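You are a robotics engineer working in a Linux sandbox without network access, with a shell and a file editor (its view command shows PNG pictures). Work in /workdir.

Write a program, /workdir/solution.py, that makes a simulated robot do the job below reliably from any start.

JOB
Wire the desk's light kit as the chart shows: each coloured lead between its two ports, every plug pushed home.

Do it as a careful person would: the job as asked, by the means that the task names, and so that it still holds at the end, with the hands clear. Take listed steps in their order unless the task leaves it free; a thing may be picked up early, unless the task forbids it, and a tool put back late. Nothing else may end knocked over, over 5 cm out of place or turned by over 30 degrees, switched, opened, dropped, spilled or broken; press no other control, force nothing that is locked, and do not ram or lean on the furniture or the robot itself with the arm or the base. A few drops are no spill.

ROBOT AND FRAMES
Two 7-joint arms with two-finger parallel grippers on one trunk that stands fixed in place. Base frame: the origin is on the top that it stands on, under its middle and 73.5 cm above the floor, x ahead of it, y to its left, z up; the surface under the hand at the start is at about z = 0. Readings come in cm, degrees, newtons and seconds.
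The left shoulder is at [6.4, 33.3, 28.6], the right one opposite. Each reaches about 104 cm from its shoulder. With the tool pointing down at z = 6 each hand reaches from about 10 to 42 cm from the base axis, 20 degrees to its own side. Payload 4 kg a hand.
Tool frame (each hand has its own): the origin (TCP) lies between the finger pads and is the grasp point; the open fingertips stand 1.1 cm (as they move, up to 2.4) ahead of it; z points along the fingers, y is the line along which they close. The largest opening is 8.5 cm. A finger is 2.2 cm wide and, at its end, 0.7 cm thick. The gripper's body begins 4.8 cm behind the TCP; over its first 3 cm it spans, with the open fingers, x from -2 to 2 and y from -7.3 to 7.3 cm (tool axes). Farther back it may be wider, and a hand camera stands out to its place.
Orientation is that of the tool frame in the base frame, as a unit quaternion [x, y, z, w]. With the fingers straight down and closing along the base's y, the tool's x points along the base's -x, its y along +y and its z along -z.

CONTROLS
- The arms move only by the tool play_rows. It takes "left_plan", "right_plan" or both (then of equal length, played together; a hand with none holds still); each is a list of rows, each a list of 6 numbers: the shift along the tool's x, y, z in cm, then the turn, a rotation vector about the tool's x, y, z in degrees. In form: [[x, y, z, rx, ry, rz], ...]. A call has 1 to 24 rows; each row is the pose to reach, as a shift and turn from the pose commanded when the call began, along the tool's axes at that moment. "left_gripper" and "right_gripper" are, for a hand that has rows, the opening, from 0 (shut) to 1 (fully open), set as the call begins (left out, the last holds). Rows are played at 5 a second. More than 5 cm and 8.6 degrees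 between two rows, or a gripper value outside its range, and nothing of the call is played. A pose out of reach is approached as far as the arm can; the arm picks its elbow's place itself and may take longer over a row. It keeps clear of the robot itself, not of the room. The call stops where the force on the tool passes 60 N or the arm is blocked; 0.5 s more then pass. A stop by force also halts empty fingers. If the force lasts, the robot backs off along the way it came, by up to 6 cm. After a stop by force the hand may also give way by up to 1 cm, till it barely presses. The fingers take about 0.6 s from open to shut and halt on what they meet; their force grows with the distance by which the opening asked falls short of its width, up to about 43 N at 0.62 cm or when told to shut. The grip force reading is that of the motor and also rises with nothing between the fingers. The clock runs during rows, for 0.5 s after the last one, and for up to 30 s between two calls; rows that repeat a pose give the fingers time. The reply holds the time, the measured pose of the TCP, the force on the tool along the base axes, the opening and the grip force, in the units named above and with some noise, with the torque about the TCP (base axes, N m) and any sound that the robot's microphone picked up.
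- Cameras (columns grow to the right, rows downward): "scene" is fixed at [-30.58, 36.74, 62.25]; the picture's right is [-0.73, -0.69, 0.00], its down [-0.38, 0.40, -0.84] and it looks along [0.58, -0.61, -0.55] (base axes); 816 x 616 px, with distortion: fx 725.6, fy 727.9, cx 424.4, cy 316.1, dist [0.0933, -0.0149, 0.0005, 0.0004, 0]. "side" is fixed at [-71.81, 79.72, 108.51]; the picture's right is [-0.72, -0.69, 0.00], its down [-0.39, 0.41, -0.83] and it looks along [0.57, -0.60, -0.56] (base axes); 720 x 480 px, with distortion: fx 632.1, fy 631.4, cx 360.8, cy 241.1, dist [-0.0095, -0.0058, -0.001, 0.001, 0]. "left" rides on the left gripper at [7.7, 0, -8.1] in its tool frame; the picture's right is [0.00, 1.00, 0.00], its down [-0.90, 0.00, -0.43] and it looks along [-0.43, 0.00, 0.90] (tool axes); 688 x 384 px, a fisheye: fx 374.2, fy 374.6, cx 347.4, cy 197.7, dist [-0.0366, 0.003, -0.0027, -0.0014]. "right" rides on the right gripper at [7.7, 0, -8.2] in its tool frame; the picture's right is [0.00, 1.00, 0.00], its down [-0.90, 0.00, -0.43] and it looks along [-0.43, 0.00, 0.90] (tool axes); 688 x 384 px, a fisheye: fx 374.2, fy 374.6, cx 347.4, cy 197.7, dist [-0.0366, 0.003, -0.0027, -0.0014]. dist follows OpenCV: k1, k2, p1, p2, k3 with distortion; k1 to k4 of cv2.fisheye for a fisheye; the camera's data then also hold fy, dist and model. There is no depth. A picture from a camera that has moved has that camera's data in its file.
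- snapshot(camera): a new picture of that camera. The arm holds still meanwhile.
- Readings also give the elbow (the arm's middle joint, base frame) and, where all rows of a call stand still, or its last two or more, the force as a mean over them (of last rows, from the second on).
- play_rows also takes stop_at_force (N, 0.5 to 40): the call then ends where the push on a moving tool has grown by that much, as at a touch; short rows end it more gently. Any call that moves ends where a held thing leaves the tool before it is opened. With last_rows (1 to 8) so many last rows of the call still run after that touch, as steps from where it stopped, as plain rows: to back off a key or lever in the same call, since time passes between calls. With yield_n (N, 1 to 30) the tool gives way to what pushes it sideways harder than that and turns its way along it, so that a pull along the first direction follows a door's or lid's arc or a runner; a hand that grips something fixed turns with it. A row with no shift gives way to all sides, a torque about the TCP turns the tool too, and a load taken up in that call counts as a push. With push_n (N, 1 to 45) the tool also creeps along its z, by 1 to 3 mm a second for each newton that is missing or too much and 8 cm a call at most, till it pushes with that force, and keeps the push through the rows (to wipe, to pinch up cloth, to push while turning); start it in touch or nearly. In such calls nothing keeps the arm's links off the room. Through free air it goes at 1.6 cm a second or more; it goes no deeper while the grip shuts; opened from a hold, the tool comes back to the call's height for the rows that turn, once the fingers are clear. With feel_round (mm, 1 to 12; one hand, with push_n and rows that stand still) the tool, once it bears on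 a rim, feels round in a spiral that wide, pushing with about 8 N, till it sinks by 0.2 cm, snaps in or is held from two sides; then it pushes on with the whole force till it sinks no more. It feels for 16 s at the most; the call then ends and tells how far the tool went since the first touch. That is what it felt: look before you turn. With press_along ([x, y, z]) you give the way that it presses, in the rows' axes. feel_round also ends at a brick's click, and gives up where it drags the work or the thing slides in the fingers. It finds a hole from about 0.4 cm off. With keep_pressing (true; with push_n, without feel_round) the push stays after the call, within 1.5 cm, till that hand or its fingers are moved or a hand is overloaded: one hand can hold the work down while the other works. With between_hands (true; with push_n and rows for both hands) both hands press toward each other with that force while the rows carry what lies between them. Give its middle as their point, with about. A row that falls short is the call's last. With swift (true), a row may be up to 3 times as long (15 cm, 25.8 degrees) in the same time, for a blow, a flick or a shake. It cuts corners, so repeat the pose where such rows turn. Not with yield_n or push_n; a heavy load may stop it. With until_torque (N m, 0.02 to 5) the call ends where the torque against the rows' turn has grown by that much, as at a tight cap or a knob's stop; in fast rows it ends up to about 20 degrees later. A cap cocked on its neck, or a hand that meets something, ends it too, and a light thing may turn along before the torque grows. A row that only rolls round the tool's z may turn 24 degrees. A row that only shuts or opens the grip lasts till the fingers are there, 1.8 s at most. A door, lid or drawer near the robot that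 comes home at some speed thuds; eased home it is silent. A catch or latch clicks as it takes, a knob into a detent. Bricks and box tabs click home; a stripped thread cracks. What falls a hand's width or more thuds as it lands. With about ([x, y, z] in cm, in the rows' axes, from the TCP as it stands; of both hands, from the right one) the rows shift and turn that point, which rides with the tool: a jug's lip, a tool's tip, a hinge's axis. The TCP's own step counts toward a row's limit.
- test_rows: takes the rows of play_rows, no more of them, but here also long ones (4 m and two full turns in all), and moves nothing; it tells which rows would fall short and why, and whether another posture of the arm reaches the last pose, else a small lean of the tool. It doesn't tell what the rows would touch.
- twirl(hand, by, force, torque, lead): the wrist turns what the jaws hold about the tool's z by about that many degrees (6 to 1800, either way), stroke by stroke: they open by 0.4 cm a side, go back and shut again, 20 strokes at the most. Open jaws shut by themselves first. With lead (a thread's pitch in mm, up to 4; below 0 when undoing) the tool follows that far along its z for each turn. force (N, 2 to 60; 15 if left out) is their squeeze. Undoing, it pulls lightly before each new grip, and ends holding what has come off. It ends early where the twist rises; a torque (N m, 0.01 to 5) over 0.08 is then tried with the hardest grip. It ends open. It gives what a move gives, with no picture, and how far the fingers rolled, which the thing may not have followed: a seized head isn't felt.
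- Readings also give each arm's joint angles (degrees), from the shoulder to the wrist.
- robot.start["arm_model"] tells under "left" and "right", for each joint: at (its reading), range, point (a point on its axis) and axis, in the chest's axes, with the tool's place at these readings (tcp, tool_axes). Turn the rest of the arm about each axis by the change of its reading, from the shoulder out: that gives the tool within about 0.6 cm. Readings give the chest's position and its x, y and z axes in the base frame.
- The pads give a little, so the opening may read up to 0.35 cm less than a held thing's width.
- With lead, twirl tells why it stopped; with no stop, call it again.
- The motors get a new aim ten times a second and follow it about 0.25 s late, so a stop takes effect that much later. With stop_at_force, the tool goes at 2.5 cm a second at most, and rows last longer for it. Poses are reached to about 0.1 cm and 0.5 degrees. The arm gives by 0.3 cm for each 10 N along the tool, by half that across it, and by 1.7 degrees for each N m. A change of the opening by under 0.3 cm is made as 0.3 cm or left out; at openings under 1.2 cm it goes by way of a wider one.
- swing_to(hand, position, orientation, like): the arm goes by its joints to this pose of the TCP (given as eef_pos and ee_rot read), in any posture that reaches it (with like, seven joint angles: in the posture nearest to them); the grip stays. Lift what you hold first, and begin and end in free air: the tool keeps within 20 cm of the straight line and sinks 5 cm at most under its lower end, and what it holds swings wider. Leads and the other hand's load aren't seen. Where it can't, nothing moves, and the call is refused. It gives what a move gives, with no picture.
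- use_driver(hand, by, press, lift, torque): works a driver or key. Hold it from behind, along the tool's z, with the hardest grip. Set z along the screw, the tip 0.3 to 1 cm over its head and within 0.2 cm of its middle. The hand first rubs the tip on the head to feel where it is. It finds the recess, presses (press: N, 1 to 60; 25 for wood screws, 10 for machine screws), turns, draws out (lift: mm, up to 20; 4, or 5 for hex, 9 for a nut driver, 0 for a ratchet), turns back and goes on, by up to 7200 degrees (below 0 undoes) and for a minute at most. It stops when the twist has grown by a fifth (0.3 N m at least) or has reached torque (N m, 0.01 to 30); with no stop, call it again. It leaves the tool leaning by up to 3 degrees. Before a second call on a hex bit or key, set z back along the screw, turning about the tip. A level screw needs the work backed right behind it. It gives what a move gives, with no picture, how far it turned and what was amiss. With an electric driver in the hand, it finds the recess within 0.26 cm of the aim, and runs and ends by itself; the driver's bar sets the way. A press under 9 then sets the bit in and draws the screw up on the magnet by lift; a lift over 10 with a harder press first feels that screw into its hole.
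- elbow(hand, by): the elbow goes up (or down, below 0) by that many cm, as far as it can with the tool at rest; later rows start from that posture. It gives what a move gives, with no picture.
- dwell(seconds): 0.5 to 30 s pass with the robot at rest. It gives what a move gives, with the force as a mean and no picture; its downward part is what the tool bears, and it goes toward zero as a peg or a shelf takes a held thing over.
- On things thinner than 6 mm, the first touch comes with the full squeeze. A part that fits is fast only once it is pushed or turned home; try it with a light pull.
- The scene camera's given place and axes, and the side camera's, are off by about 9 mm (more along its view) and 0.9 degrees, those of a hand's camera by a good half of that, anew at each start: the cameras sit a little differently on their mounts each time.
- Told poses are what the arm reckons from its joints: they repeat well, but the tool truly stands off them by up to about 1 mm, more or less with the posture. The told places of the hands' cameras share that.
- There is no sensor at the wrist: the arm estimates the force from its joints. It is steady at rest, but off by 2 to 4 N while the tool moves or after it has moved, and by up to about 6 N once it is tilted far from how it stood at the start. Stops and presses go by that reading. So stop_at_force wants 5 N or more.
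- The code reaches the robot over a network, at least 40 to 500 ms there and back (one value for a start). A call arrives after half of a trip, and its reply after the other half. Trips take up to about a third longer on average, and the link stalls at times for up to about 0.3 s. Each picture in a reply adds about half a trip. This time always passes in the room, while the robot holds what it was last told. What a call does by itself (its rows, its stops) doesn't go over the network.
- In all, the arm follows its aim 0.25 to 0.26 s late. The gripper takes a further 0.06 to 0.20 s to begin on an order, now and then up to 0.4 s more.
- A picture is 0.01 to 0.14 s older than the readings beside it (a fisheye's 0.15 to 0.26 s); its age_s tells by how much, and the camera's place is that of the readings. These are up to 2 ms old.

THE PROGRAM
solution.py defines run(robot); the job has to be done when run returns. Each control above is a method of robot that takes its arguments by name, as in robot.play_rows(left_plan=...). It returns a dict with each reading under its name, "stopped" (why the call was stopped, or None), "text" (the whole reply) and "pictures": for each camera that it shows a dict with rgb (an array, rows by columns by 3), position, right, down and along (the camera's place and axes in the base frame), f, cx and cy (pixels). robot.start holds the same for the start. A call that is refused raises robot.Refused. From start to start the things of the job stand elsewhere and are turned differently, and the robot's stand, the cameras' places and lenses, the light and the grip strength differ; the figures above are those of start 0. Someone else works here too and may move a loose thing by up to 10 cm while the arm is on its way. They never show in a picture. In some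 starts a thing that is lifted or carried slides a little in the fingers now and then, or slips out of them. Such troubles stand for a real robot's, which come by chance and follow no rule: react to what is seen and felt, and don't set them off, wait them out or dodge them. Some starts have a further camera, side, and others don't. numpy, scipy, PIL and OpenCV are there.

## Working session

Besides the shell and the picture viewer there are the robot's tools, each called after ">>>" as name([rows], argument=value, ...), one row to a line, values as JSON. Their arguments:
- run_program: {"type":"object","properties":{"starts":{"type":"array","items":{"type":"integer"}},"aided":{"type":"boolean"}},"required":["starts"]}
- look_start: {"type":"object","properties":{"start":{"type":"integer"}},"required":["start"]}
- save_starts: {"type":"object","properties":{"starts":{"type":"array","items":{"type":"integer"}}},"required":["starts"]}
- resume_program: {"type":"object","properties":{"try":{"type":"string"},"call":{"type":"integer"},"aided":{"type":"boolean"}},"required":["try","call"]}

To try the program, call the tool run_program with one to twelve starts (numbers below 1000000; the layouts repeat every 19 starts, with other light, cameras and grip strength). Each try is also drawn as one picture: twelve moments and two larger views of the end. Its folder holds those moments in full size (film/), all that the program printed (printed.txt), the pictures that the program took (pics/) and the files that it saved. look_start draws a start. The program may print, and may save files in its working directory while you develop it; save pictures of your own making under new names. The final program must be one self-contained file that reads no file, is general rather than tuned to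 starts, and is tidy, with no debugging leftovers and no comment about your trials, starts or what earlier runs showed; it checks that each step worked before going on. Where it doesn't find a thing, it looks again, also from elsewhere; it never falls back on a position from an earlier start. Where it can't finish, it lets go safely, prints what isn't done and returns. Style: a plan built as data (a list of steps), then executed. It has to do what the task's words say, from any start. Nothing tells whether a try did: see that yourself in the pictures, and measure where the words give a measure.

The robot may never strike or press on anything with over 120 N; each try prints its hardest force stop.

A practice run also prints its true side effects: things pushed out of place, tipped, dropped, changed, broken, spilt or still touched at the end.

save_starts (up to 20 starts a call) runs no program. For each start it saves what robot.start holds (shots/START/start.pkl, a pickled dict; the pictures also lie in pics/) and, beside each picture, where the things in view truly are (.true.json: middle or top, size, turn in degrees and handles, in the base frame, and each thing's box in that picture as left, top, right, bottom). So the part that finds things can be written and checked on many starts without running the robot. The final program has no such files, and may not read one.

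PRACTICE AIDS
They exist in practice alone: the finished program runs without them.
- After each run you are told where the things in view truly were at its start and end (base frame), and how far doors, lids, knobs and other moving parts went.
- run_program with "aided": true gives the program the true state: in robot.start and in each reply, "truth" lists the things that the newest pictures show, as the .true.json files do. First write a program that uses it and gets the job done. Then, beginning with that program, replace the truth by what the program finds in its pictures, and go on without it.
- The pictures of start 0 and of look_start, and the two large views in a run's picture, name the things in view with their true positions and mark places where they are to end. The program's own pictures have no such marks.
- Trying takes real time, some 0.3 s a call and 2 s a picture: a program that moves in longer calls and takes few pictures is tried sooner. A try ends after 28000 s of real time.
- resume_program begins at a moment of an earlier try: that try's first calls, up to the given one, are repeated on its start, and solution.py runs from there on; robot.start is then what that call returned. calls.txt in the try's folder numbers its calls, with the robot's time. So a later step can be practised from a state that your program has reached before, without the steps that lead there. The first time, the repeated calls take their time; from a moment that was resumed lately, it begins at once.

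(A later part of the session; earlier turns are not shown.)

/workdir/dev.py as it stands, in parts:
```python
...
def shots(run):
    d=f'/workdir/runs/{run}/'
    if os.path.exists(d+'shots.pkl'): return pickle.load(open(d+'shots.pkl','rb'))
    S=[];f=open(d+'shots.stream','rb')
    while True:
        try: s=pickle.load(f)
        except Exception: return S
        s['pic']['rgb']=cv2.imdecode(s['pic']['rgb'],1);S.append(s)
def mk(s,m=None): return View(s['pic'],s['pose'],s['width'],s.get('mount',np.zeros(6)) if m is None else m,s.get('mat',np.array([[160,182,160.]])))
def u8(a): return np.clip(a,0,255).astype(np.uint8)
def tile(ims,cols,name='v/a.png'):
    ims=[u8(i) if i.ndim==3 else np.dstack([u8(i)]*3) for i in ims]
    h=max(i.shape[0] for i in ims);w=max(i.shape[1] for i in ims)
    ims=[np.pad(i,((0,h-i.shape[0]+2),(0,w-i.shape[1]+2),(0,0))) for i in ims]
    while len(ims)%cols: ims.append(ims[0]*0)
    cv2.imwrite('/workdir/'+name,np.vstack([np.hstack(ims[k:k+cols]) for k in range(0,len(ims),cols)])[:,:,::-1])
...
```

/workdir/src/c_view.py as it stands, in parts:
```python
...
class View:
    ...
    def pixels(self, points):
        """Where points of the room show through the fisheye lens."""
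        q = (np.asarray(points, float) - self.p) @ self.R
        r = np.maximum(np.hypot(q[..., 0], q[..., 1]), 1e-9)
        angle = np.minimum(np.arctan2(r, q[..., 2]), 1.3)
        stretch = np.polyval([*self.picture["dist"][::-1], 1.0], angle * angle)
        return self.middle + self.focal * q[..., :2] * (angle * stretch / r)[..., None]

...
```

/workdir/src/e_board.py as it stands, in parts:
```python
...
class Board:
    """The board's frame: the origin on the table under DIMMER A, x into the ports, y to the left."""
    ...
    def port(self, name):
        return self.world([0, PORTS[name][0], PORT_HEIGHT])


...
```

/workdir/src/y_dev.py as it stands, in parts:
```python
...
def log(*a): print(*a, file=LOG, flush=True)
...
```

>>> run_program(starts=[343,344,345,346,347,348,349,351,352,353,355,357])

```text
start 343: the program ran to its end; ended at 660 s after 319 calls; force stops 0; side effects: none; picture: runs/021_start343/film.png
truly, at the start (base frame, cm): black lead middle [13.1, -7.1, 0.3]; black plug middle [14.0, 5.4, 0.6], turned -9.0 degrees; black plug middle [17.6, -18.7, 0.6], turned -154.0 degrees; red lead middle [15.7, 3.5, 0.3]; red plug middle [19.4, 15.6, 0.7], turned -22.0 degrees; red plug middle [17.2, -8.6, 0.7], turned -168.0 degrees; yellow lead middle [27.4, -17.6, 0.3]; yellow plug middle [30.0, -5.3, 0.7], turned -16.0 degrees; yellow plug middle [30.3, -29.7, 0.7], turned -162.0 degrees; blue lead middle [25.9, -26.1, 0.4]; blue plug middle [28.1, -13.8, 0.7], turned -13.0 degrees; blue plug middle [29.0, -38.2, 0.7], turned -161.0 degrees; amber bulb middle [41.5, -51.3, 4.7], turned -90.0 degrees; white bulb middle [33.5, -51.3, 4.7], turned -90.0 degrees; end cap middle [42.5, -57.8, 1.4], turned -90.0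 degrees; amber bulb middle [25.5, -51.3, 4.7], turned -90.0 degrees
truly, at the end (base frame, cm): black lead middle [24.6, 9.7, 3.3]; black plug middle [31.0, 16.0, 3.7], turned -90.0 degrees; black plug middle [31.0, 7.2, 3.7], turned -90.0 degrees; red lead middle [25.1, 0.0, 3.0]; red plug middle [31.0, 1.2, 3.7], turned -91.0 degrees; red plug middle [31.0, -6.5, 3.7], turned -91.0 degrees; yellow lead middle [24.2, -16.5, 2.6]; yellow plug middle [31.0, -11.0, 3.7], turned -90.0 degrees; yellow plug middle [31.0, -22.0, 3.7], turned -90.0 degrees; blue lead middle [24.3, -21.7, 3.1]; blue plug middle [31.0, -15.5, 3.7], turned -90.0 degrees; blue plug middle [31.0, -28.1, 3.7], turned -90.0 degrees; amber bulb middle [25.5, -51.3, 4.7], turned -90.0 degrees; white bulb middle [33.5, -51.3, 4.7], turned -90.0 degrees; white bulb middle [17.5, -51.3, 4.7], turned -90.0 degrees; amber bulb middle [41.5, -51.3, 4.7], turned -90.0 degrees
All four leads are wired as the chart shows, with every plug home.

start 344: the program ran to its end; ended at 543 s after 257 calls; force stops 0; side effects: none; picture: runs/021_start344/film.png
truly, at the start (base frame, cm): black lead middle [27.3, 5.8, 0.3]; black plug middle [29.4, 18.1, 0.6], turned -14.0 degrees; black plug middle [30.6, -6.2, 0.6], turned -160.0 degrees; red lead middle [11.0, -6.7, 0.4]; red plug middle [11.2, 5.8, 0.7], turned -5.0 degrees; red plug middle [16.3, -18.0, 0.7], turned -150.0 degrees; yellow lead middle [13.4, -20.1, 0.3]; yellow plug middle [18.4, -8.7, 0.7], turned -28.0 degrees; yellow plug middle [13.7, -32.6, 0.7], turned -174.0 degrees; blue lead middle [22.2, -24.7, 0.3]; blue plug middle [24.1, -12.3, 0.7], turned -13.0 degrees; blue plug middle [25.8, -36.6, 0.7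], turned -159.0 degrees; amber bulb middle [41.5, -51.3, 4.7], turned -90.0 degrees; white bulb middle [33.5, -51.3, 4.7], turned -90.0 degrees; amber bulb middle [25.5, -51.3, 4.7], turned -90.0 degrees; end cap middle [42.5, -57.8, 1.4], turned -90.0 degrees
truly, at the end (base frame, cm): black lead middle [23.9, 11.6, 3.0]; black plug middle [31.0, 16.0, 3.7], turned -90.0 degrees; black plug middle [31.0, 7.2, 3.7], turned -90.0 degrees; red lead middle [23.9, -2.6, 3.1]; red plug middle [31.0, 1.2, 3.7], turned -90.0 degrees; red plug middle [31.0, -6.5, 3.7], turned -90.0 degrees; yellow lead middle [24.1, -16.2, 3.0]; yellow plug middle [31.0, -11.0, 3.7], turned -90.0 degrees; yellow plug middle [31.0, -22.0, 3.7], turned -90.0 degrees; blue lead middle [24.4, -21.8, 2.8]; blue plug middle [31.0, -15.5, 3.7], turned -90.0 degrees; blue plug middle [31.0, -28.1, 3.7], turned -90.0 degrees; amber bulb middle [25.5, -51.3, 4.7], turned -90.0 degrees; white bulb middle [33.5, -51.3, 4.7], turned -90.0 degrees; white bulb middle [17.5, -51.3, 4.7], turned -90.0 degrees; amber bulb middle [41.5, -51.3, 4.7], turned -90.0 degrees
All four leads are wired as the chart shows, with every plug home.

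start 345: the program ran to its end; ended at 691 s after 285 calls; force stops 0; side effects: none; picture: runs/021_start345/film.png
truly, at the start (base frame, cm): black lead middle [13.3, -5.2, 0.3]; black plug middle [14.6, 7.2, 0.6], turned -10.0 degrees; black plug middle [17.5, -16.9, 0.6], turned -156.0 degrees; red lead middle [18.7, 8.3, 0.3]; red plug middle [20.1, 20.7, 0.7], turned -11.0 degrees; red plug middle [22.6, -3.5, 0.7], turned -157.0 degrees; yellow lead middle [11.8, -18.1, 0.4]; yellow plug middle [15.9, -6.3, 0.7], turned -24.0 degrees; yellow plug middle [13.3, -30.5, 0.7], turned -169.0 degrees; blue lead middle [26.1, -25.0, 0.3]; blue plug middle [30.1, -13.2, 0.7], turned -23.0 degrees; blue plug middle [27.6, -37.4, 0.7], turned -169.0 degrees; amber bulb middle [41.5, -51.3, 4.7], turned -90.0 degrees; end cap middle [42.5, -57.8, 1.4], turned -90.0 degrees; white bulb middle [33.5, -51.3, 4.7], turned -90.0 degrees; amber bulb middle [25.5, -51.3, 4.7], turned -90.0 degrees
truly, at the end (base frame, cm): black lead middle [23.9, 11.6, 3.0]; black plug middle [31.0, 16.0, 3.7], turned -90.0 degrees; black plug middle [31.0, 7.2, 3.7], turned -90.0 degrees; red lead middle [23.9, -2.6, 3.0]; red plug middle [31.0, 1.2, 3.7], turned -90.0 degrees; red plug middle [31.0, -6.5, 3.7], turned -90.0 degrees; yellow lead middle [24.1, -16.2, 3.0]; yellow plug middle [31.0, -11.0, 3.7], turned -90.0 degrees; yellow plug middle [31.0, -22.0, 3.8], turned -90.0 degrees; blue lead middle [24.4, -21.9, 2.8]; blue plug middle [31.0, -15.5, 3.7], turned -90.0 degrees; blue plug middle [31.0, -28.1, 3.7], turned -90.0 degrees; amber bulb middle [25.5, -51.3, 4.7], turned -90.0 degrees; white bulb middle [33.5, -51.3, 4.7], turned -90.0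 degrees; white bulb middle [17.5, -51.3, 4.7], turned -90.0 degrees; amber bulb middle [41.5, -51.3, 4.7], turned -90.0 degrees
All four leads are wired as the chart shows, with every plug home.

start 346: the program ran to its end; ended at 581 s after 261 calls; force stops 0; side effects: none; picture: runs/021_start346/film.png
truly, at the start (base frame, cm): black lead middle [15.2, -5.8, 0.3]; black plug middle [23.5, 3.5, 0.6], turned -46.0 degrees; black plug middle [11.7, -17.8, 0.6], turned 168.0 degrees; red lead middle [9.0, -6.1, 0.3]; red plug middle [16.2, 4.1, 0.7], turned -40.0 degrees; red plug middle [6.9, -18.4, 0.7], turned 175.0 degrees; yellow lead middle [16.4, -16.0, 0.3]; yellow plug middle [19.4, -3.9, 0.7], turned -19.0 degrees; yellow plug middle [18.8, -28.3, 0.7], turned -164.0 degrees; blue lead middle [20.8, -25.4, 0.3]; blue plug middle [26.4, -14.7, 0.7], turned -33.0 degrees; blue plug middle [19.6, -38.1, 0.7], turned -179.0 degrees; amber bulb middle [41.5, -51.3, 4.7], turned -90.0 degrees; white bulb middle [33.5, -51.3, 4.7], turned -90.0 degrees; amber bulb middle [25.5, -51.3, 4.7], turned -90.0 degrees; end cap middle [42.5, -57.8, 1.4], turned -90.0 degrees
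truly, at the end (base frame, cm): black lead middle [23.9, 11.7, 3.0]; black plug middle [31.0, 16.0, 3.7], turned -90.0 degrees; black plug middle [31.0, 7.2, 3.7], turned -90.0 degrees; red lead middle [23.9, -2.9, 3.0]; red plug middle [31.0, 1.2, 3.7], turned -90.0 degrees; red plug middle [31.0, -6.5, 3.7], turned -90.0 degrees; yellow lead middle [24.1, -16.5, 2.9]; yellow plug middle [31.0, -11.0, 3.7], turned -90.0 degrees; yellow plug middle [31.0, -22.0, 3.6], turned -90.0 degrees; blue lead middle [24.5, -21.1, 2.8]; blue plug middle [31.0, -15.5, 3.7], turned -90.0 degrees; blue plug middle [31.0, -28.1, 3.7], turned -90.0 degrees; amber bulb middle [25.5, -51.3, 4.7], turned -90.0 degrees; white bulb middle [33.5, -51.3, 4.7], turned -90.0 degrees; white bulb middle [17.5, -51.3, 4.7], turned -90.0 degrees; amber bulb middle [41.5, -51.3, 4.7], turned -90.0 degrees
All four leads are wired as the chart shows, with every plug home.

start 347: the program ran to its end; ended at 636 s after 277 calls; force stops 0; side effects: none; picture: runs/021_start347/film.png
truly, at the start (base frame, cm): black lead middle [27.0, 7.1, 0.3]; black plug middle [30.0, 19.1, 0.6], turned -19.0 degrees; black plug middle [29.4, -5.2, 0.6], turned -164.0 degrees; red lead middle [12.8, -0.8, 0.3]; red plug middle [20.2, 9.3, 0.7], turned -41.0 degrees; red plug middle [10.4, -13.0, 0.7], turned 174.0 degrees; yellow lead middle [21.3, -19.4, 0.5]; yellow plug middle [19.2, -7.2, 0.7], turned 4.0 degrees; yellow plug middle [29.1, -29.1, 0.7], turned -135.0 degrees; blue lead middle [19.6, -22.7, 0.3]; blue plug middle [26.9, -12.5, 0.7], turned -38.0 degrees; blue plug middle [17.2, -35.0, 0.7], turned 175.0 degrees; amber bulb middle [41.5, -51.3, 4.7], turned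 -90.0 degrees; white bulb middle [33.5, -51.3, 4.7], turned -90.0 degrees; amber bulb middle [25.5, -51.3, 4.7], turned -90.0 degrees; end cap middle [42.5, -57.8, 1.4], turned -90.0 degrees
truly, at the end (base frame, cm): black lead middle [23.9, 11.6, 3.0]; black plug middle [31.0, 16.0, 3.7], turned -90.0 degrees; black plug middle [31.0, 7.2, 3.7], turned -90.0 degrees; red lead middle [23.9, -2.6, 3.0]; red plug middle [31.0, 1.2, 3.7], turned -90.0 degrees; red plug middle [31.0, -6.5, 3.7], turned -90.0 degrees; yellow lead middle [24.1, -16.5, 3.1]; yellow plug middle [31.0, -11.0, 3.7], turned -90.0 degrees; yellow plug middle [31.0, -22.0, 3.7], turned -90.0 degrees; blue lead middle [24.4, -21.8, 2.9]; blue plug middle [31.0, -15.5, 3.7], turned -90.0 degrees; blue plug middle [31.0, -28.1, 3.7], turned -90.0 degrees; amber bulb middle [25.5, -51.3, 4.7], turned -90.0 degrees; white bulb middle [33.5, -51.3, 4.7], turned -90.0 degrees; white bulb middle [17.5, -51.3, 4.7], turned -90.0 degrees; amber bulb middle [41.5, -51.3, 4.7], turned -90.0 degrees
All four leads are wired as the chart shows, with every plug home.

start 348: the program ran to its end; ended at 542 s after 278 calls; force stops 0; side effects: none; picture: runs/021_start348/film.png
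truly, at the start (base frame, cm): black lead middle [27.8, 6.2, 0.3]; black plug middle [30.5, 18.4, 0.6], turned -17.0 degrees; black plug middle [30.6, -5.9, 0.6], turned -163.0 degrees; red lead middle [18.4, 9.3, 0.3]; red plug middle [21.3, 21.4, 0.7], turned -18.0 degrees; red plug middle [20.9, -3.0, 0.7], turned -164.0 degrees; yellow lead middle [15.3, -25.3, 0.3]; yellow plug middle [14.4, -12.9, 0.7], turned 0.0 degrees; yellow plug middle [21.5, -36.2, 0.7], turned -146.0 degrees; blue lead middle [25.9, -25.3, 0.3]; blue plug middle [29.5, -13.3, 0.7], turned -22.0 degrees; blue plug middle [27.7, -37.6, 0.7], turned -167.0 degrees; amber bulb middle [41.5, -51.3, 4.7], turned -90.0 degrees; white bulb middle [33.5, -51.3, 4.7], turned -90.0 degrees; amber bulb middle [25.5, -51.3, 4.7], turned -90.0 degrees; bulb holder middle [29.5, -51.3, 1.3], turned -90.0 degrees
truly, at the end (base frame, cm): black lead middle [23.9, 11.6, 3.0]; black plug middle [31.0, 16.0, 3.7], turned -90.0 degrees; black plug middle [31.0, 7.2, 3.7], turned -90.0 degrees; red lead middle [23.9, -2.6, 2.8]; red plug middle [31.0, 1.2, 3.6], turned -90.0 degrees; red plug middle [31.0, -6.5, 3.7], turned -90.0 degrees; yellow lead middle [24.1, -16.5, 3.0]; yellow plug middle [31.0, -11.0, 3.7], turned -90.0 degrees; yellow plug middle [31.0, -22.0, 3.7], turned -90.0 degrees; blue lead middle [24.4, -21.9, 2.9]; blue plug middle [31.0, -15.5, 3.7], turned -90.0 degrees; blue plug middle [31.0, -28.1, 3.7], turned -90.0 degrees; amber bulb middle [25.5, -51.3, 4.7], turned -90.0 degrees; white bulb middle [33.5, -51.3, 4.7], turned -90.0 degrees; white bulb middle [17.5, -51.3, 4.7], turned -90.0 degrees; amber bulb middle [41.5, -51.3, 4.7], turned -90.0 degrees
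All four leads are wired as the chart shows, with every plug home.

start 349: the program ran to its end; ended at 534 s after 274 calls; force stops 0; side effects: none; picture: runs/021_start349/film.png
truly, at the start (base frame, cm): black lead middle [26.3, 7.2, 0.3]; black plug middle [29.4, 19.3, 0.6], turned -19.0 degrees; black plug middle [28.8, -5.1, 0.6], turned -164.0 degrees; red lead middle [12.0, 0.1, 0.3]; red plug middle [19.6, 10.0, 0.7], turned -42.0 degrees; red plug middle [9.4, -12.2, 0.7], turned 172.0 degrees; yellow lead middle [14.4, -17.2, 0.3]; yellow plug middle [17.9, -5.2, 0.7], turned -21.0 degrees; yellow plug middle [16.3, -29.5, 0.7], turned -167.0 degrees; blue lead middle [25.2, -25.0, 0.3]; blue plug middle [25.5, -12.6, 0.7], turned -6.0 degrees; blue plug middle [30.3, -36.5, 0.7], turned -152.0 degrees; white bulb middle [33.5, -51.3, 4.7], turned -90.0 degrees; amber bulb middle [41.5, -51.3, 4.7], turned -90.0 degrees; amber bulb middle [25.5, -51.3, 4.7], turned -90.0 degrees; white bulb middle [17.5, -51.3, 4.7], turned -90.0 degrees
truly, at the end (base frame, cm): black lead middle [23.9, 11.6, 2.9]; black plug middle [31.0, 16.0, 3.7], turned -90.0 degrees; black plug middle [31.0, 7.2, 3.7], turned -90.0 degrees; red lead middle [23.9, -2.8, 2.9]; red plug middle [31.0, 1.2, 3.6], turned -90.0 degrees; red plug middle [31.0, -6.5, 3.7], turned -90.0 degrees; yellow lead middle [24.1, -16.5, 3.1]; yellow plug middle [31.0, -11.0, 3.7], turned -90.0 degrees; yellow plug middle [31.0, -22.0, 3.7], turned -90.0 degrees; blue lead middle [24.4, -21.8, 2.9]; blue plug middle [31.0, -15.5, 3.7], turned -90.0 degrees; blue plug middle [31.0, -28.1, 3.7], turned -90.0 degrees; amber bulb middle [25.5, -51.3, 4.7], turned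 -90.0 degrees; white bulb middle [33.5, -51.3, 4.7], turned -90.0 degrees; white bulb middle [17.5, -51.3, 4.7], turned -90.0 degrees; amber bulb middle [41.5, -51.3, 4.7], turned -90.0 degrees
All four leads are wired as the chart shows, with every plug home.

start 351: the program ran to its end; ended at 654 s after 279 calls; force stops 0; side effects: none; picture: runs/021_start351/film.png
truly, at the start (base frame, cm): black lead middle [26.5, 5.6, 0.3]; black plug middle [28.5, 17.9, 0.6], turned -14.0 degrees; black plug middle [30.0, -6.4, 0.6], turned -159.0 degrees; red lead middle [12.4, -1.4, 0.3]; red plug middle [13.6, 11.0, 0.7], turned -10.0 degrees; red plug middle [16.5, -13.2, 0.7], turned -157.0 degrees; yellow lead middle [12.5, -16.1, 0.4]; yellow plug middle [14.8, -3.9, 0.7], turned -16.0 degrees; yellow plug middle [15.9, -28.1, 0.7], turned -160.0 degrees; blue lead middle [26.0, -25.0, 0.3]; blue plug middle [29.4, -13.0, 0.7], turned -20.0 degrees; blue plug middle [28.1, -37.3, 0.7], turned -166.0 degrees; amber bulb middle [41.5, -51.3, 4.7], turned -90.0 degrees; white bulb middle [33.5, -51.3, 4.7], turned -90.0 degrees; amber bulb middle [25.5, -51.3, 4.7], turned -90.0 degrees; bulb holder middle [29.5, -51.3, 1.3], turned -90.0 degrees
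truly, at the end (base frame, cm): black lead middle [23.9, 11.6, 3.0]; black plug middle [31.0, 16.0, 3.7], turned -90.0 degrees; black plug middle [31.0, 7.2, 3.7], turned -90.0 degrees; red lead middle [23.9, -2.6, 3.0]; red plug middle [31.0, 1.2, 3.7], turned -90.0 degrees; red plug middle [31.0, -6.5, 3.7], turned -90.0 degrees; yellow lead middle [24.1, -16.5, 3.1]; yellow plug middle [31.0, -11.0, 3.7], turned -90.0 degrees; yellow plug middle [31.0, -22.0, 3.7], turned -90.0 degrees; blue lead middle [24.4, -21.7, 2.8]; blue plug middle [31.0, -15.5, 3.7], turned -90.0 degrees; blue plug middle [31.0, -28.1, 3.7], turned -90.0 degrees; amber bulb middle [25.5, -51.3, 4.7], turned -90.0 degrees; white bulb middle [33.5, -51.3, 4.7], turned -90.0 degrees; white bulb middle [17.5, -51.3, 4.7], turned -90.0 degrees; amber bulb middle [41.5, -51.3, 4.7], turned -90.0 degrees
All four leads are wired as the chart shows, with every plug home.

start 352: the program ran to its end; ended at 536 s after 261 calls; force stops 0; side effects: none; picture: runs/021_start352/film.png
truly, at the start (base frame, cm): black lead middle [12.2, 0.8, 0.3]; black plug middle [13.8, 13.2, 0.6], turned -10.0 degrees; black plug middle [15.9, -11.1, 0.7], turned -158.0 degrees; red lead middle [18.4, 6.2, 0.3]; red plug middle [18.1, 18.7, 0.7], turned -3.0 degrees; red plug middle [24.0, -4.9, 0.7], turned -149.0 degrees; yellow lead middle [14.2, -15.3, 0.3]; yellow plug middle [17.9, -3.4, 0.7], turned -22.0 degrees; yellow plug middle [15.9, -27.7, 0.7], turned -168.0 degrees; blue lead middle [22.8, -26.0, 0.3]; blue plug middle [26.1, -13.9, 0.7], turned -20.0 degrees; blue plug middle [24.9, -38.3, 0.7], turned -166.0 degrees; amber bulb middle [41.5, -51.3, 4.7], turned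 -90.0 degrees; white bulb middle [33.5, -51.3, 4.7], turned -90.0 degrees; amber bulb middle [25.5, -51.3, 4.7], turned -90.0 degrees; bulb holder middle [29.5, -51.3, 1.3], turned -90.0 degrees
truly, at the end (base frame, cm): black lead middle [23.9, 11.6, 3.0]; black plug middle [31.0, 16.0, 3.7], turned -90.0 degrees; black plug middle [31.0, 7.2, 3.7], turned -90.0 degrees; red lead middle [23.9, -2.6, 3.0]; red plug middle [31.0, 1.2, 3.7], turned -90.0 degrees; red plug middle [31.0, -6.5, 3.7], turned -90.0 degrees; yellow lead middle [24.1, -16.4, 3.2]; yellow plug middle [31.0, -11.0, 3.8], turned -90.0 degrees; yellow plug middle [31.0, -22.0, 3.7], turned -90.0 degrees; blue lead middle [24.4, -21.9, 2.9]; blue plug middle [31.0, -15.5, 3.7], turned -90.0 degrees; blue plug middle [31.0, -28.1, 3.7], turned -90.0 degrees; amber bulb middle [25.5, -51.3, 4.7], turned -90.0 degrees; white bulb middle [33.5, -51.3, 4.7], turned -90.0 degrees; white bulb middle [17.5, -51.3, 4.7], turned -90.0 degrees; amber bulb middle [41.5, -51.3, 4.7], turned -90.0 degrees
All four leads are wired as the chart shows, with every plug home.

start 353: the program ran to its end; ended at 708 s after 300 calls; force stops 0; side effects: none; picture: runs/021_start353/film.png
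truly, at the start (base frame, cm): black lead middle [26.9, -3.0, 0.3]; black plug middle [30.6, 8.9, 0.6], turned -21.0 degrees; black plug middle [28.8, -15.3, 0.6], turned -167.0 degrees; red lead middle [17.5, -3.7, 0.3]; red plug middle [19.8, 8.6, 0.7], turned -15.0 degrees; red plug middle [20.7, -15.8, 0.7], turned -161.0 degrees; yellow lead middle [17.2, -35.7, 0.3]; yellow plug middle [21.8, -24.2, 0.7], turned -24.0 degrees; yellow plug middle [17.9, -48.1, 0.7], turned -171.0 degrees; blue lead middle [18.1, -29.3, 0.5]; blue plug middle [13.9, -17.5, 0.7], turned 14.0 degrees; blue plug middle [26.9, -38.3, 0.7], turned -133.0 degrees; white bulb middle [33.5, -61.3, 4.7], turned -90.0 degrees; amber bulb middle [41.5, -61.3, 4.7], turned -90.0 degrees; amber bulb middle [25.5, -61.3, 4.7], turned -90.0 degrees; bulb holder middle [29.5, -61.3, 1.3], turned -90.0 degrees
truly, at the end (base frame, cm): black lead middle [24.0, 1.8, 2.9]; black plug middle [31.0, 6.0, 3.7], turned -90.0 degrees; black plug middle [31.0, -2.8, 3.7], turned -90.0 degrees; red lead middle [23.9, -12.6, 3.0]; red plug middle [31.0, -8.8, 3.7], turned -90.0 degrees; red plug middle [31.0, -16.5, 3.7], turned -90.0 degrees; yellow lead middle [24.1, -26.5, 3.1]; yellow plug middle [31.0, -21.0, 3.7], turned -89.0 degrees; yellow plug middle [31.0, -32.0, 3.7], turned -89.0 degrees; blue lead middle [24.4, -32.0, 3.0]; blue plug middle [31.0, -25.5, 3.7], turned -89.0 degrees; blue plug middle [31.0, -38.1, 3.7], turned -90.0 degrees; amber bulb middle [25.5, -61.3, 4.7], turned -90.0 degrees; white bulb middle [33.5, -61.3, 4.7], turned -90.0 degrees; white bulb middle [17.5, -61.3, 4.7], turned -90.0 degrees; amber bulb middle [41.5, -61.3, 4.7], turned -90.0 degrees
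All four leads are wired as the chart shows, with every plug home.

start 355: the program ran to its end; ended at 507 s after 254 calls; force stops 0; side effects: none; picture: runs/021_start355/film.png
truly, at the start (base frame, cm): black lead middle [15.0, -2.2, 1.0]; black plug middle [17.3, 10.0, 0.6], turned -15.0 degrees; black plug middle [18.0, -14.3, 0.6], turned -161.0 degrees; red lead middle [18.3, 5.2, 0.3]; red plug middle [20.4, 17.7, 0.7], turned -15.0 degrees; red plug middle [21.2, -6.7, 0.7], turned -161.0 degrees; yellow lead middle [14.8, -17.8, 0.3]; yellow plug middle [14.9, -5.3, 0.7], turned -5.0 degrees; yellow plug middle [20.1, -29.2, 0.7], turned -151.0 degrees; blue lead middle [25.4, -22.5, 0.3]; blue plug middle [30.1, -10.9, 0.7], turned -27.0 degrees; blue plug middle [26.2, -35.0, 0.7], turned -172.0 degrees; amber bulb middle [41.5, -51.3, 4.7], turned -90.0 degrees; white bulb middle [33.5, -51.3, 4.7], turned -90.0 degrees; amber bulb middle [25.5, -51.3, 4.7], turned -90.0 degrees; end cap middle [42.5, -57.8, 1.4], turned -90.0 degrees
truly, at the end (base frame, cm): black lead middle [23.9, 11.7, 3.6]; black plug middle [31.0, 16.0, 3.6], turned -90.0 degrees; black plug middle [31.0, 7.2, 3.7], turned -90.0 degrees; red lead middle [24.0, -3.4, 3.0]; red plug middle [31.0, 1.2, 3.7], turned -90.0 degrees; red plug middle [31.0, -6.5, 3.7], turned -90.0 degrees; yellow lead middle [24.1, -16.5, 3.0]; yellow plug middle [31.0, -11.0, 3.7], turned -90.0 degrees; yellow plug middle [31.0, -22.0, 3.7], turned -90.0 degrees; blue lead middle [24.4, -21.9, 2.8]; blue plug middle [31.0, -15.5, 3.7], turned -90.0 degrees; blue plug middle [31.0, -28.1, 3.7], turned -90.0 degrees; amber bulb middle [25.5, -51.3, 4.7], turned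 -90.0 degrees; white bulb middle [33.5, -51.3, 4.7], turned -90.0 degrees; white bulb middle [17.5, -51.3, 4.7], turned -90.0 degrees; amber bulb middle [41.5, -51.3, 4.7], turned -90.0 degrees
All four leads are wired as the chart shows, with every plug home.

start 357: the program ran to its end; ended at 693 s after 311 calls; force stops 0; side effects: none; picture: runs/021_start357/film.png
truly, at the start (base frame, cm): black lead middle [21.9, -3.8, 0.3]; black plug middle [25.0, 8.3, 0.6], turned -19.0 degrees; black plug middle [24.3, -16.0, 0.6], turned -164.0 degrees; red lead middle [8.2, -7.5, 0.3]; red plug middle [7.9, 5.0, 0.7], turned -3.0 degrees; red plug middle [13.9, -18.7, 0.7], turned -149.0 degrees; yellow lead middle [16.1, -35.8, 0.3]; yellow plug middle [18.9, -23.6, 0.7], turned -17.0 degrees; yellow plug middle [18.9, -48.0, 0.7], turned -163.0 degrees; blue lead middle [22.5, -36.9, 0.3]; blue plug middle [24.8, -24.6, 0.7], turned -15.0 degrees; blue plug middle [25.7, -49.0, 0.7], turned -161.0 degrees; amber bulb middle [36.5, -61.3, 4.7], turned -90.0 degrees; white bulb middle [28.5, -61.3, 4.7], turned -90.0 degrees; amber bulb middle [20.5, -61.3, 4.7], turned -90.0 degrees; end cap middle [37.5, -67.8, 1.4], turned -90.0 degrees
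truly, at the end (base frame, cm): black lead middle [18.8, 1.5, 3.0]; black plug middle [25.8, 6.0, 3.7], turned -89.0 degrees; black plug middle [26.0, -2.8, 3.7], turned -90.0 degrees; red lead middle [18.9, -12.9, 2.8]; red plug middle [26.0, -8.8, 3.7], turned -90.0 degrees; red plug middle [26.0, -16.5, 3.7], turned -90.0 degrees; yellow lead middle [19.1, -26.5, 2.9]; yellow plug middle [26.0, -21.0, 3.7], turned -90.0 degrees; yellow plug middle [26.0, -32.0, 3.7], turned -90.0 degrees; blue lead middle [19.4, -31.9, 2.6]; blue plug middle [26.0, -25.5, 3.6], turned -90.0 degrees; blue plug middle [26.0, -38.1, 3.7], turned -90.0 degrees; white bulb middle [28.5, -61.3, 4.7], turned -90.0 degrees; amber bulb middle [20.5, -61.3, 4.7], turned -90.0 degrees; amber bulb middle [36.5, -61.3, 4.7], turned -90.0 degrees; white bulb middle [12.5, -61.3, 4.7], turned -90.0 degrees
All four leads are wired as the chart shows, with every plug home.
```

```bash
cd /workdir; python sm.py 021_start357 | cut -c1-200; grep -n "port PAD\|^CARRY" runs/021_start357/log.txt | cut -c1-110; awk '/^CARRY black PAD/{f=1} f&&/step push_home/{g=1} g{print} g&&/step survey/{exit}' runs/021_start357/log.txt | cut -c1-220
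```

```text
== 021_start357
    0.18150679021417493  [ 0.35, -0.39, -0.43, -0.3 , 0.32, -0.19] ,  [ 27.44, -21.03, -0.03]  [-0.03, 0.32, -0.09, -0.35, 0.56, 0.58] ,  [ 27.47, -20.97, -0.03] 0.026715073158313528
 bla SHIFT cord 20,-4>13,-4 l 25,9,70 F~ o1.7 |c 1.110
 bla PAD l 21,6,46 R o3.1 |t0.18
 bla POWER USB l 18,-10,-67 R o3.1 |tilt 4.4 q0.95 |t0.48 |p-0.04
 red DIMMER IN l 14,-19,-60 R o2.8 |t0.43 |p-0.04
 red POWER 12 V l 10,-1,114 F~ o2.8 |held x0.16 z0.06 p0.0 q0.83 |t0.3 |p-0.2
 yel SPOT r 19,-48,-73 R~ o2.8 |t0.4 |p-0.09
 blu SHIFT cord 22,-41>20,-40 l 26,-49,-71 R~ o1.7 |c 0.200
 blu STRIP r 23,-49,-75 R~ o2.8 |t0.41 |p-0.15
 blu DIMMER B l 24,-25,35 R o2.8 |t0.43 |p-0.06
 yel SHIFT>14,-18 l 17,-19,59 R o2.2
 yel DIMMER A l 14,-18,80 R o2.8 |t0.43 |p-0.03
53:   port PAD 0.35 0.19 False
100:CARRY black None left [25.02  8.51  0.6 ] 70 grasp [20.23 -3.94  2.58] [ 0.01  0.17 -0.98] FWD goal [13.39
127:   port PAD 0.01 -2.18 False
175:CARRY black PAD left [20.83  6.42  0.6 ] 46 grasp [20.62  6.2   2.45] [ 0.  0. -1.] REV goal [25.67  5.98 
208:   port PAD 0.83 -0.3 True
255:CARRY black POWER USB left [ 18.24 -10.22   0.6 ] -67 grasp [18.12 -9.95  2.45] [ 0.  0. -1.] REV goal [25
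291:   port PAD 0.83 -0.3 True
329:CARRY red DIMMER IN left [ 13.81 -18.61   0.7 ] -60 grasp [ 13.6  -18.24   2.54] [ 0.04 -0.06 -1.  ] REV g
365:   port PAD 0.82 -0.25 True
399:CARRY red POWER 12 V left [ 9.52 -1.35  0.7 ] 114 grasp [ 9.94 -2.29  2.7 ] [-0.14  0.31 -0.94] FWD goal [
435:   port PAD 0.83 -0.24 True
465:CARRY yellow SPOT right [ 18.83 -47.93   0.7 ] -73 grasp [ 18.74 -47.64   2.69] [-0.08  0.28 -0.96] REV go
504:   port PAD 0.76 -0.26 True
533:CARRY blue None left [ 25.78 -48.87   0.7 ] -71 grasp [ 21.65 -40.43   2.58] [ 0.06 -0.16 -0.98] REV goal 
562:   port PAD 0.82 -0.27 True
591:CARRY blue STRIP right [ 23.29 -49.15   0.7 ] -75 grasp [ 23.21 -48.85   2.69] [-0.08  0.28 -0.96] REV goa
630:   port PAD 0.76 -0.3 True
657:CARRY blue DIMMER B left [ 23.54 -25.     0.7 ] 35 grasp [ 22.82 -25.5    2.54] [ 0.06  0.04 -1.  ] REV go
694:   port PAD 0.81 -0.34 True
713:CARRY yellow None left [ 17.48 -18.64   0.7 ] 59 grasp [ 17.48 -18.64   2.51] [ 0.  0. -1.] REV goal [ 14.
741:   port PAD 0.8 -0.25 True
760:CARRY yellow DIMMER A left [ 14.08 -17.96   0.7 ] 80 grasp [ 14.04 -18.2    2.54] [-0.01 -0.07 -1.  ] REV 
796:   port PAD 0.82 -0.25 True
 step push_home left 177
    SHOT 19 line_up []
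    held [-0.09  0.   -0.1 ] [0. 0. 0.] 0.96 believed [22.34  5.94  6.3 ]
      play left 8 None [24.2   5.98  5.64] [24.2   5.96  5.62] F [-0.6, -1.9, 0.8] w 1.68 None  180.2
      play left 13 None [27.    5.97  5.64] [25.62  5.99  5.55] F [3.5, 0.6, -2.9] w 1.68 snap stopped in row 10 (left hand): the force on the tool changed by as much as was asked; the commanded pose now lies on the row'
    touch 0.18 [-0.18  0.01 -0.09]
      play left 1 None [25.62  5.99  5.55] [25.62  5.98  5.54] F [4.6, 0.7, -4.1] w 1.68 None  183.9
 step let_go left 184
      play left 3 3.0999999999999996 [25.62  5.99  5.55] [25.62  5.98  5.54] F [1.3, -0.1, -1.3] w 3.12 None  185.9
      play left 4 None [25.62  5.99 10.55] [25.33  6.01 10.63] F [1.5, 0.8, 0.1] w 3.12 None  187.5
      play left 1 None [25.62  5.99 12.  ] [25.38  5.96 12.12] F [0.3, 0.0, 1.9] w 3.12 None  188.5
      play left 3 None [25.62  5.99 16.  ] [25.36  6.   16.14] F [0.3, 0.3, 1.0] w 3.12 None  190.1
 step survey left 190
```

```bash
cd /workdir; sed -n 175,200p runs/021_start357/log.txt | cut -c1-330; cat > t43.py <<'E'
from dev import *
run=sys.argv[1];S=shots(run);ims=[]
for k in map(int,sys.argv[3].split(',')):
    s=S[k];v=mk(s);b=Board(*s['board']);c=v.pixels(b.port(sys.argv[2])-[2,0,0]) if s['tag']!='line_up' else v.pixels(s['pose'][0]+[0,0,-2])
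    im=cv2.getRectSubPix(u8(v.rgb),(110,110) if s['tag']!='line_up' else (220,220),tuple(c.astype(float)));im=cv2.resize(im,(440,440),interpolation=cv2.INTER_CUBIC)
    cv2.putText(im,f"{k} {s['tag']}",(5,25),0,0.7,(255,0,0),2);ims.append(im)
tile(ims,3)
E
grep -n "SHOT" runs/021_start357/log.txt | awk '{printf "%s:%s ", $3,$4}'; python t43.py 021_start357 PAD 19,20,21,24,25,29
```

```text
CARRY black PAD left [20.83  6.42  0.6 ] 46 grasp [20.62  6.2   2.45] [ 0.  0. -1.] REV goal [25.67  5.98  5.55] None 0.2 3.1 0 [  57.   18.   -5.  128.    3.   34. -110.]
 step use left 152
 step approach left 152
      play left 3 3.0999999999999996 [ 19.47 -25.    27.21] [ 19.47 -24.99  27.19] F [0.7, -1.2, 2.5] w 3.04 None  160.8
      swing left [20.62  6.2  11.45] [0.02 0.01 0.03] [  57.   18.   -5.  128.    3.   34. -110.] [  57.   18.   -4.  128.    2.   34. -110.] None 165.1
 step take_aim left 165
    SHOT 18 take_aim []
    aim [-0.   -0.17  0.  ] -0.2 0.98
    tilt 1.8 [0.05 0.05 0.18] 0.89
 step pinch left 165
      play left 2 None [20.62  6.04  8.45] [20.63  6.08  8.47] F [-0.7, -1.1, 0.1] w 3.08 None  167.1
      play left 16 None [20.62  6.04  2.45] [20.64  6.06  2.45] F [1.8, -0.1, 1.3] w 3.04 None  171.0
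      play left 3 0 [20.62  6.04  2.45] [20.63  6.08  2.44] F [1.8, -0.1, 1.4] w 1.68 None  172.6
 step bring left 173
      play left 20 None [22.07  5.98  8.15] [22.08  5.94  8.14] F [0.7, -0.2, -0.4] w 1.68 None  177.3
 step push_home left 177
    SHOT 19 line_up []
    held [-0.09  0.   -0.1 ] [0. 0. 0.] 0.96 believed [22.34  5.94  6.3 ]
      play left 8 None [24.2   5.98  5.64] [24.2   5.96  5.62] F [-0.6, -1.9, 0.8] w 1.68 None  180.2
      play left 13 None [27.    5.97  5.64] [25.62  5.99  5.55] F [3.5, 0.6, -2.9] w 1.68 snap stopped in row 10 (left hand): the force on the tool changed by as much as was asked; the commanded pose now lies on the row's line, as far along as t 182.9
    touch 0.18 [-0.18  0.01 -0.09]
      play left 1 None [25.62  5.99  5.55] [25.62  5.98  5.54] F [4.6, 0.7, -4.1] w 1.68 None  183.9
 step let_go left 184
      play left 3 3.0999999999999996 [25.62  5.99  5.55] [25.62  5.98  5.54] F [1.3, -0.1, -1.3] w 3.12 None  185.9
      play left 4 None [25.62  5.99 10.55] [25.33  6.01 10.63] F [1.5, 0.8, 0.1] w 3.12 None  187.5
      play left 1 None [25.62  5.99 12.  ] [25.38  5.96 12.12] F [0.3, 0.0, 1.9] w 3.12 None  188.5
0:seek_board 1:view_ports 2:view_ports 3:view_ports 4:view_ports 5:view_ports 6:view_ports 7:view_ports 8:view_ports 9:view_ports 10:view_ports 11:view_ports 12:view_ports 13:survey 14:survey 15:take_aim 16:survey 17:survey 18:take_aim 19:line_up 20:survey 21:survey 22:take_aim 23:line_up 24:survey 25:survey 26:take_aim 27:line_up 28:survey 29:survey 30:take_aim 31:line_up 32:survey 33:survey 34:take_aim 35:line_up 36:survey 37:survey 38:take_aim 39:survey 40:survey 41:take_aim 42:line_up 43:survey 44:survey 45:take_aim 46:line_up 47:survey 48:survey 49:take_aim 50:survey 51:survey 52:take_aim 53:line_up 54:survey 55:survey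 
```

View /workdir/v/a.png

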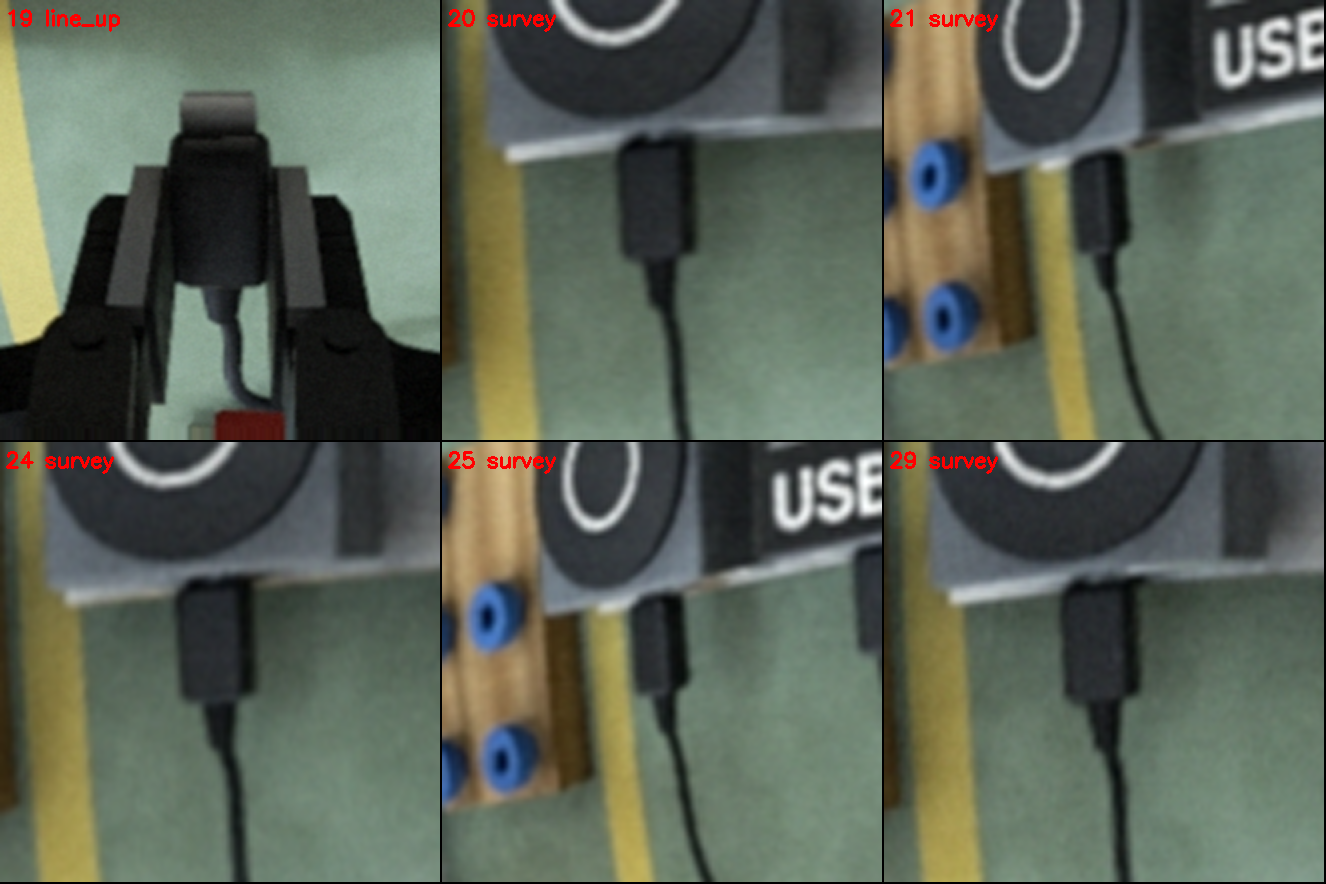

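```bash
cd /workdir; grep -n "18[0-5]\.[0-9]" runs/021_start357/calls.txt | cut -c1-700 | head -8; cat > t44.py <<'E'
import glob,re,collections
C=collections.Counter();rows=[]
for p in sorted(glob.glob('runs/0[12]*/log.txt')):
    if p<'runs/014':continue
    L=open(p).read().splitlines();carry=None
    for i,l in enumerate(L):
        if l.startswith('CARRY'): carry=l.split('[')[0]
        if 'snap' in l and l.lstrip().startswith('play'):
            nxt=L[i+1].split();C[nxt[0],'black' in carry]+=1
            F=re.search(r'F \[(\S+),',l)[1];F2=re.search(r'F \[(\S+),',L[i+2])
            rows.append((nxt[0],float(nxt[1]) if nxt[0] in('touch','felt','pushed') else 9,p[5:-8],carry[6:],float(F),F2 and float(F2[1]),'stopped' in l))
print(C)
for r in rows:
    if r[0]!='pushed' or r[1]>0.04 or r[6]: print(r)
import numpy as np
a=np.array([(r[1],r[4],r[5] or 0) for r in rows if r[0]=='pushed']);print(np.percentile(a,[0,1,10,50,90,99,100],axis=0).round(2))
E
python t44.py
```

```text
77:77 180.2 s play_rows
78:78 182.9 s play_rows
79:79 183.9 s play_rows
80:80 185.9 s play_rows
Counter({('pushed', False): 564, ('pushed', True): 175, ('felt', False): 12, ('felt', True): 12, ('touch', True): 5, ('FAULT', False): 4, ('touch', False): 1})
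('pushed', 0.08, '014_start114', 'black PAD right ', -18.6, -0.4, False)
('pushed', 0.06, '014_start115', 'blue DIMMER B left ', -18.3, -0.7, False)
('touch', 0.16, '014_start119', 'black POWER USB left ', 6.9, 6.8, True)
('felt', 0.18, '014_start119', 'yellow DIMMER A right ', 1.3, -0.2, True)
('pushed', 0.05, '014_start119', 'yellow DIMMER A right ', -24.1, -0.9, False)
('felt', -0.11, '014_start129', 'black PAD left ', 2.2, 1.1, True)
('pushed', 0.06, '015_start126', 'blue DIMMER B left ', -17.2, -1.9, False)
('pushed', 0.06, '015_start126', 'yellow DIMMER A left ', -16.6, -0.7, False)
('felt', -0.07, '015_start126', 'red POWER 12 V left ', -2.7, -3.4, True)
('pushed', 0.12, '015_start131', 'red DIMMER IN right ', -35.9, -0.5, False)
('touch', 0.14, '015_start144', 'black PAD left ', 5.6, 5.1, True)
('pushed', 0.05, '015_start167', 'black POWER USB left ', -22.6, -2.5, False)
('pushed', 0.08, '016_start145', 'blue DIMMER B left ', -16.2, -1.1, False)
('pushed', 0.06, '016_start145', 'yellow DIMMER A left ', -17.5, -1.3, False)
('touch', -0.01, '016_start147', 'black PAD left ', 5.4, 7.5, True)
('touch', 0.04, '016_start160', 'black PAD left ', 6.6, 5.4, True)
('pushed', 0.05, '016_start170', 'blue DIMMER B left ', -14.4, -0.2, False)
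('pushed', 0.07, '016_start170', 'yellow SPOT left ', -13.5, 0.9, False)
('pushed', 0.06, '016_start186', 'blue STRIP right ', -18.6, 5.2, False)
('felt', -0.18, '016_start243', 'black PAD left ', -2.0, -4.9, True)
('pushed', 0.09, '016_start243', 'yellow SPOT right ', -24.4, -1.6, False)
('pushed', 0.12, '016_start243', 'blue STRIP right ', -24.3, -0.5, False)
('pushed', 0.05, '016_start243', 'yellow DIMMER A left ', -14.5, 0.3, False)
('touch', 0.08, '016_start262', 'yellow SPOT right ', 3.5, 3.5, True)
('pushed', 0.15, '017_start134', 'red DIMMER IN left ', -20.0, -0.9, False)
('felt', -0.01, '017_start134', 'blue STRIP left ', -0.9, 0.3, True)
('felt', -0.2, '017_start139', 'red POWER 12 V right ', 0.7, -2.2, True)
('pushed', 0.06, '017_start140', 'blue DIMMER B left ', -19.6, -1.4, False)
('felt', -0.2, '017_start140', 'black PAD left ', -5.6, -4.9, True)
('pushed', 0.05, '017_start140', 'red DIMMER IN left ', -21.7, -2.9, False)
('pushed', 0.1, '018_start0', 'red DIMMER IN left ', -19.2, 0.1, False)
('felt', -0.05, '018_start0', 'black POWER USB left ', -1.5, -3.1, True)
('felt', -0.07, '018_start1', 'black POWER USB left ', -1.4, -1.2, True)
('felt', -0.25, '018_start1', 'yellow SPOT left ', 0.5, -1.9, True)
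('FAULT', 9, '018_start11', 'red POWER 12 V left ', -11.2, -0.7, False)
('felt', -0.16, '018_start15', 'black POWER USB left ', -1.3, -2.0, True)
('pushed', 0.09, '018_start15', 'blue STRIP right ', -22.6, -1.8, False)
('felt', -0.23, '018_start16', 'red DIMMER IN left ', -0.9, -6.3, True)
('felt', -0.08, '018_start16', 'black POWER USB left ', -0.5, -4.6, True)
('FAULT', 9, '018_start17', 'red POWER 12 V right ', -20.0, -1.1, False)
('felt', -0.11, '018_start18', 'blue DIMMER B left ', -2.6, -2.4, True)
('FAULT', 9, '018_start18', 'yellow DIMMER A left ', -13.9, -1.0, False)
('felt', -0.15, '018_start18', 'black PAD left ', -1.7, -1.9, True)
('felt', -0.08, '018_start5', 'red POWER 12 V left ', -2.6, -2.1, True)
('felt', -0.04, '018_start5', 'red DIMMER IN left ', 0.2, -2.6, True)
('felt', -0.12, '018_start7', 'black POWER USB left ', -3.3, -3.0, True)
('pushed', 0.08, '018_start8', 'yellow DIMMER A left ', -16.7, 0.7, False)
('pushed', 0.1, '019_start274', 'black PAD left ', -24.3, -1.6, False)
('pushed', 0.13, '019_start278', 'black PAD left ', -23.6, -1.9, False)
('pushed', 0.06, '019_start281', 'yellow SPOT right ', -21.1, 0.7, False)
('pushed', 0.06, '019_start281', 'blue STRIP right ', -19.5, 0.0, False)
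('felt', -0.14, '019_start302', 'black POWER USB left ', -1.0, -2.2, True)
('felt', -0.14, '019_start321', 'blue STRIP left ', 0.8, -0.1, True)
('felt', -0.17, '019_start321', 'red POWER 12 V left ', -1.7, -3.8, True)
('pushed', 0.06, '020_start1', 'red POWER 12 V right ', -21.3, 0.7, False)
('felt', -0.09, '020_start1', 'black PAD left ', -0.9, -1.8, True)
('pushed', 0.05, '020_start12', 'yellow DIMMER A left ', -17.0, -2.0, False)
('FAULT', 9, '020_start13', 'blue STRIP left ', -13.2, 0.1, False)
('pushed', 0.05, '020_start13', 'red POWER 12 V left ', -21.8, -0.4, False)
('pushed', 0.07, '020_start3', 'blue STRIP left ', -16.3, -1.1, False)
('pushed', 0.14, '020_start3', 'yellow SPOT left ', -18.2, -3.3, False)
('pushed', 0.07, '020_start6', 'black PAD right ', -18.9, -2.5, False)
('felt', -0.32, '020_start9', 'blue STRIP left ', -2.7, -3.0, True)
('pushed', 0.11, '021_start343', 'black PAD right ', -17.5, 0.4, False)
('pushed', 0.05, '021_start349', 'black POWER USB left ', -24.7, -0.8, False)
('felt', 0.04, '021_start352', 'black PAD right ', -2.0, -2.8, True)
('pushed', 0.06, '021_start353', 'blue STRIP left ', -14.1, 0.5, False)
('pushed', 0.05, '021_start353', 'yellow DIMMER A left ', -17.8, -1.1, False)
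('pushed', 0.05, '021_start353', 'yellow SPOT left ', -14.9, -1.0, False)
('touch', 0.18, '021_start357', 'black PAD left ', 3.5, 4.6, True)
[[-7.400e-01 -3.590e+01 -2.890e+01]
 [-2.700e-01 -2.690e+01 -5.160e+00]
 [-1.300e-01 -2.320e+01 -3.120e+00]
 [-3.000e-02 -1.840e+01 -1.300e+00]
 [ 2.000e-02 -1.470e+01  6.000e-01]
 [ 1.000e-01 -1.244e+01  2.460e+00]
 [ 1.500e-01 -1.120e+01  5.800e+00]]
```

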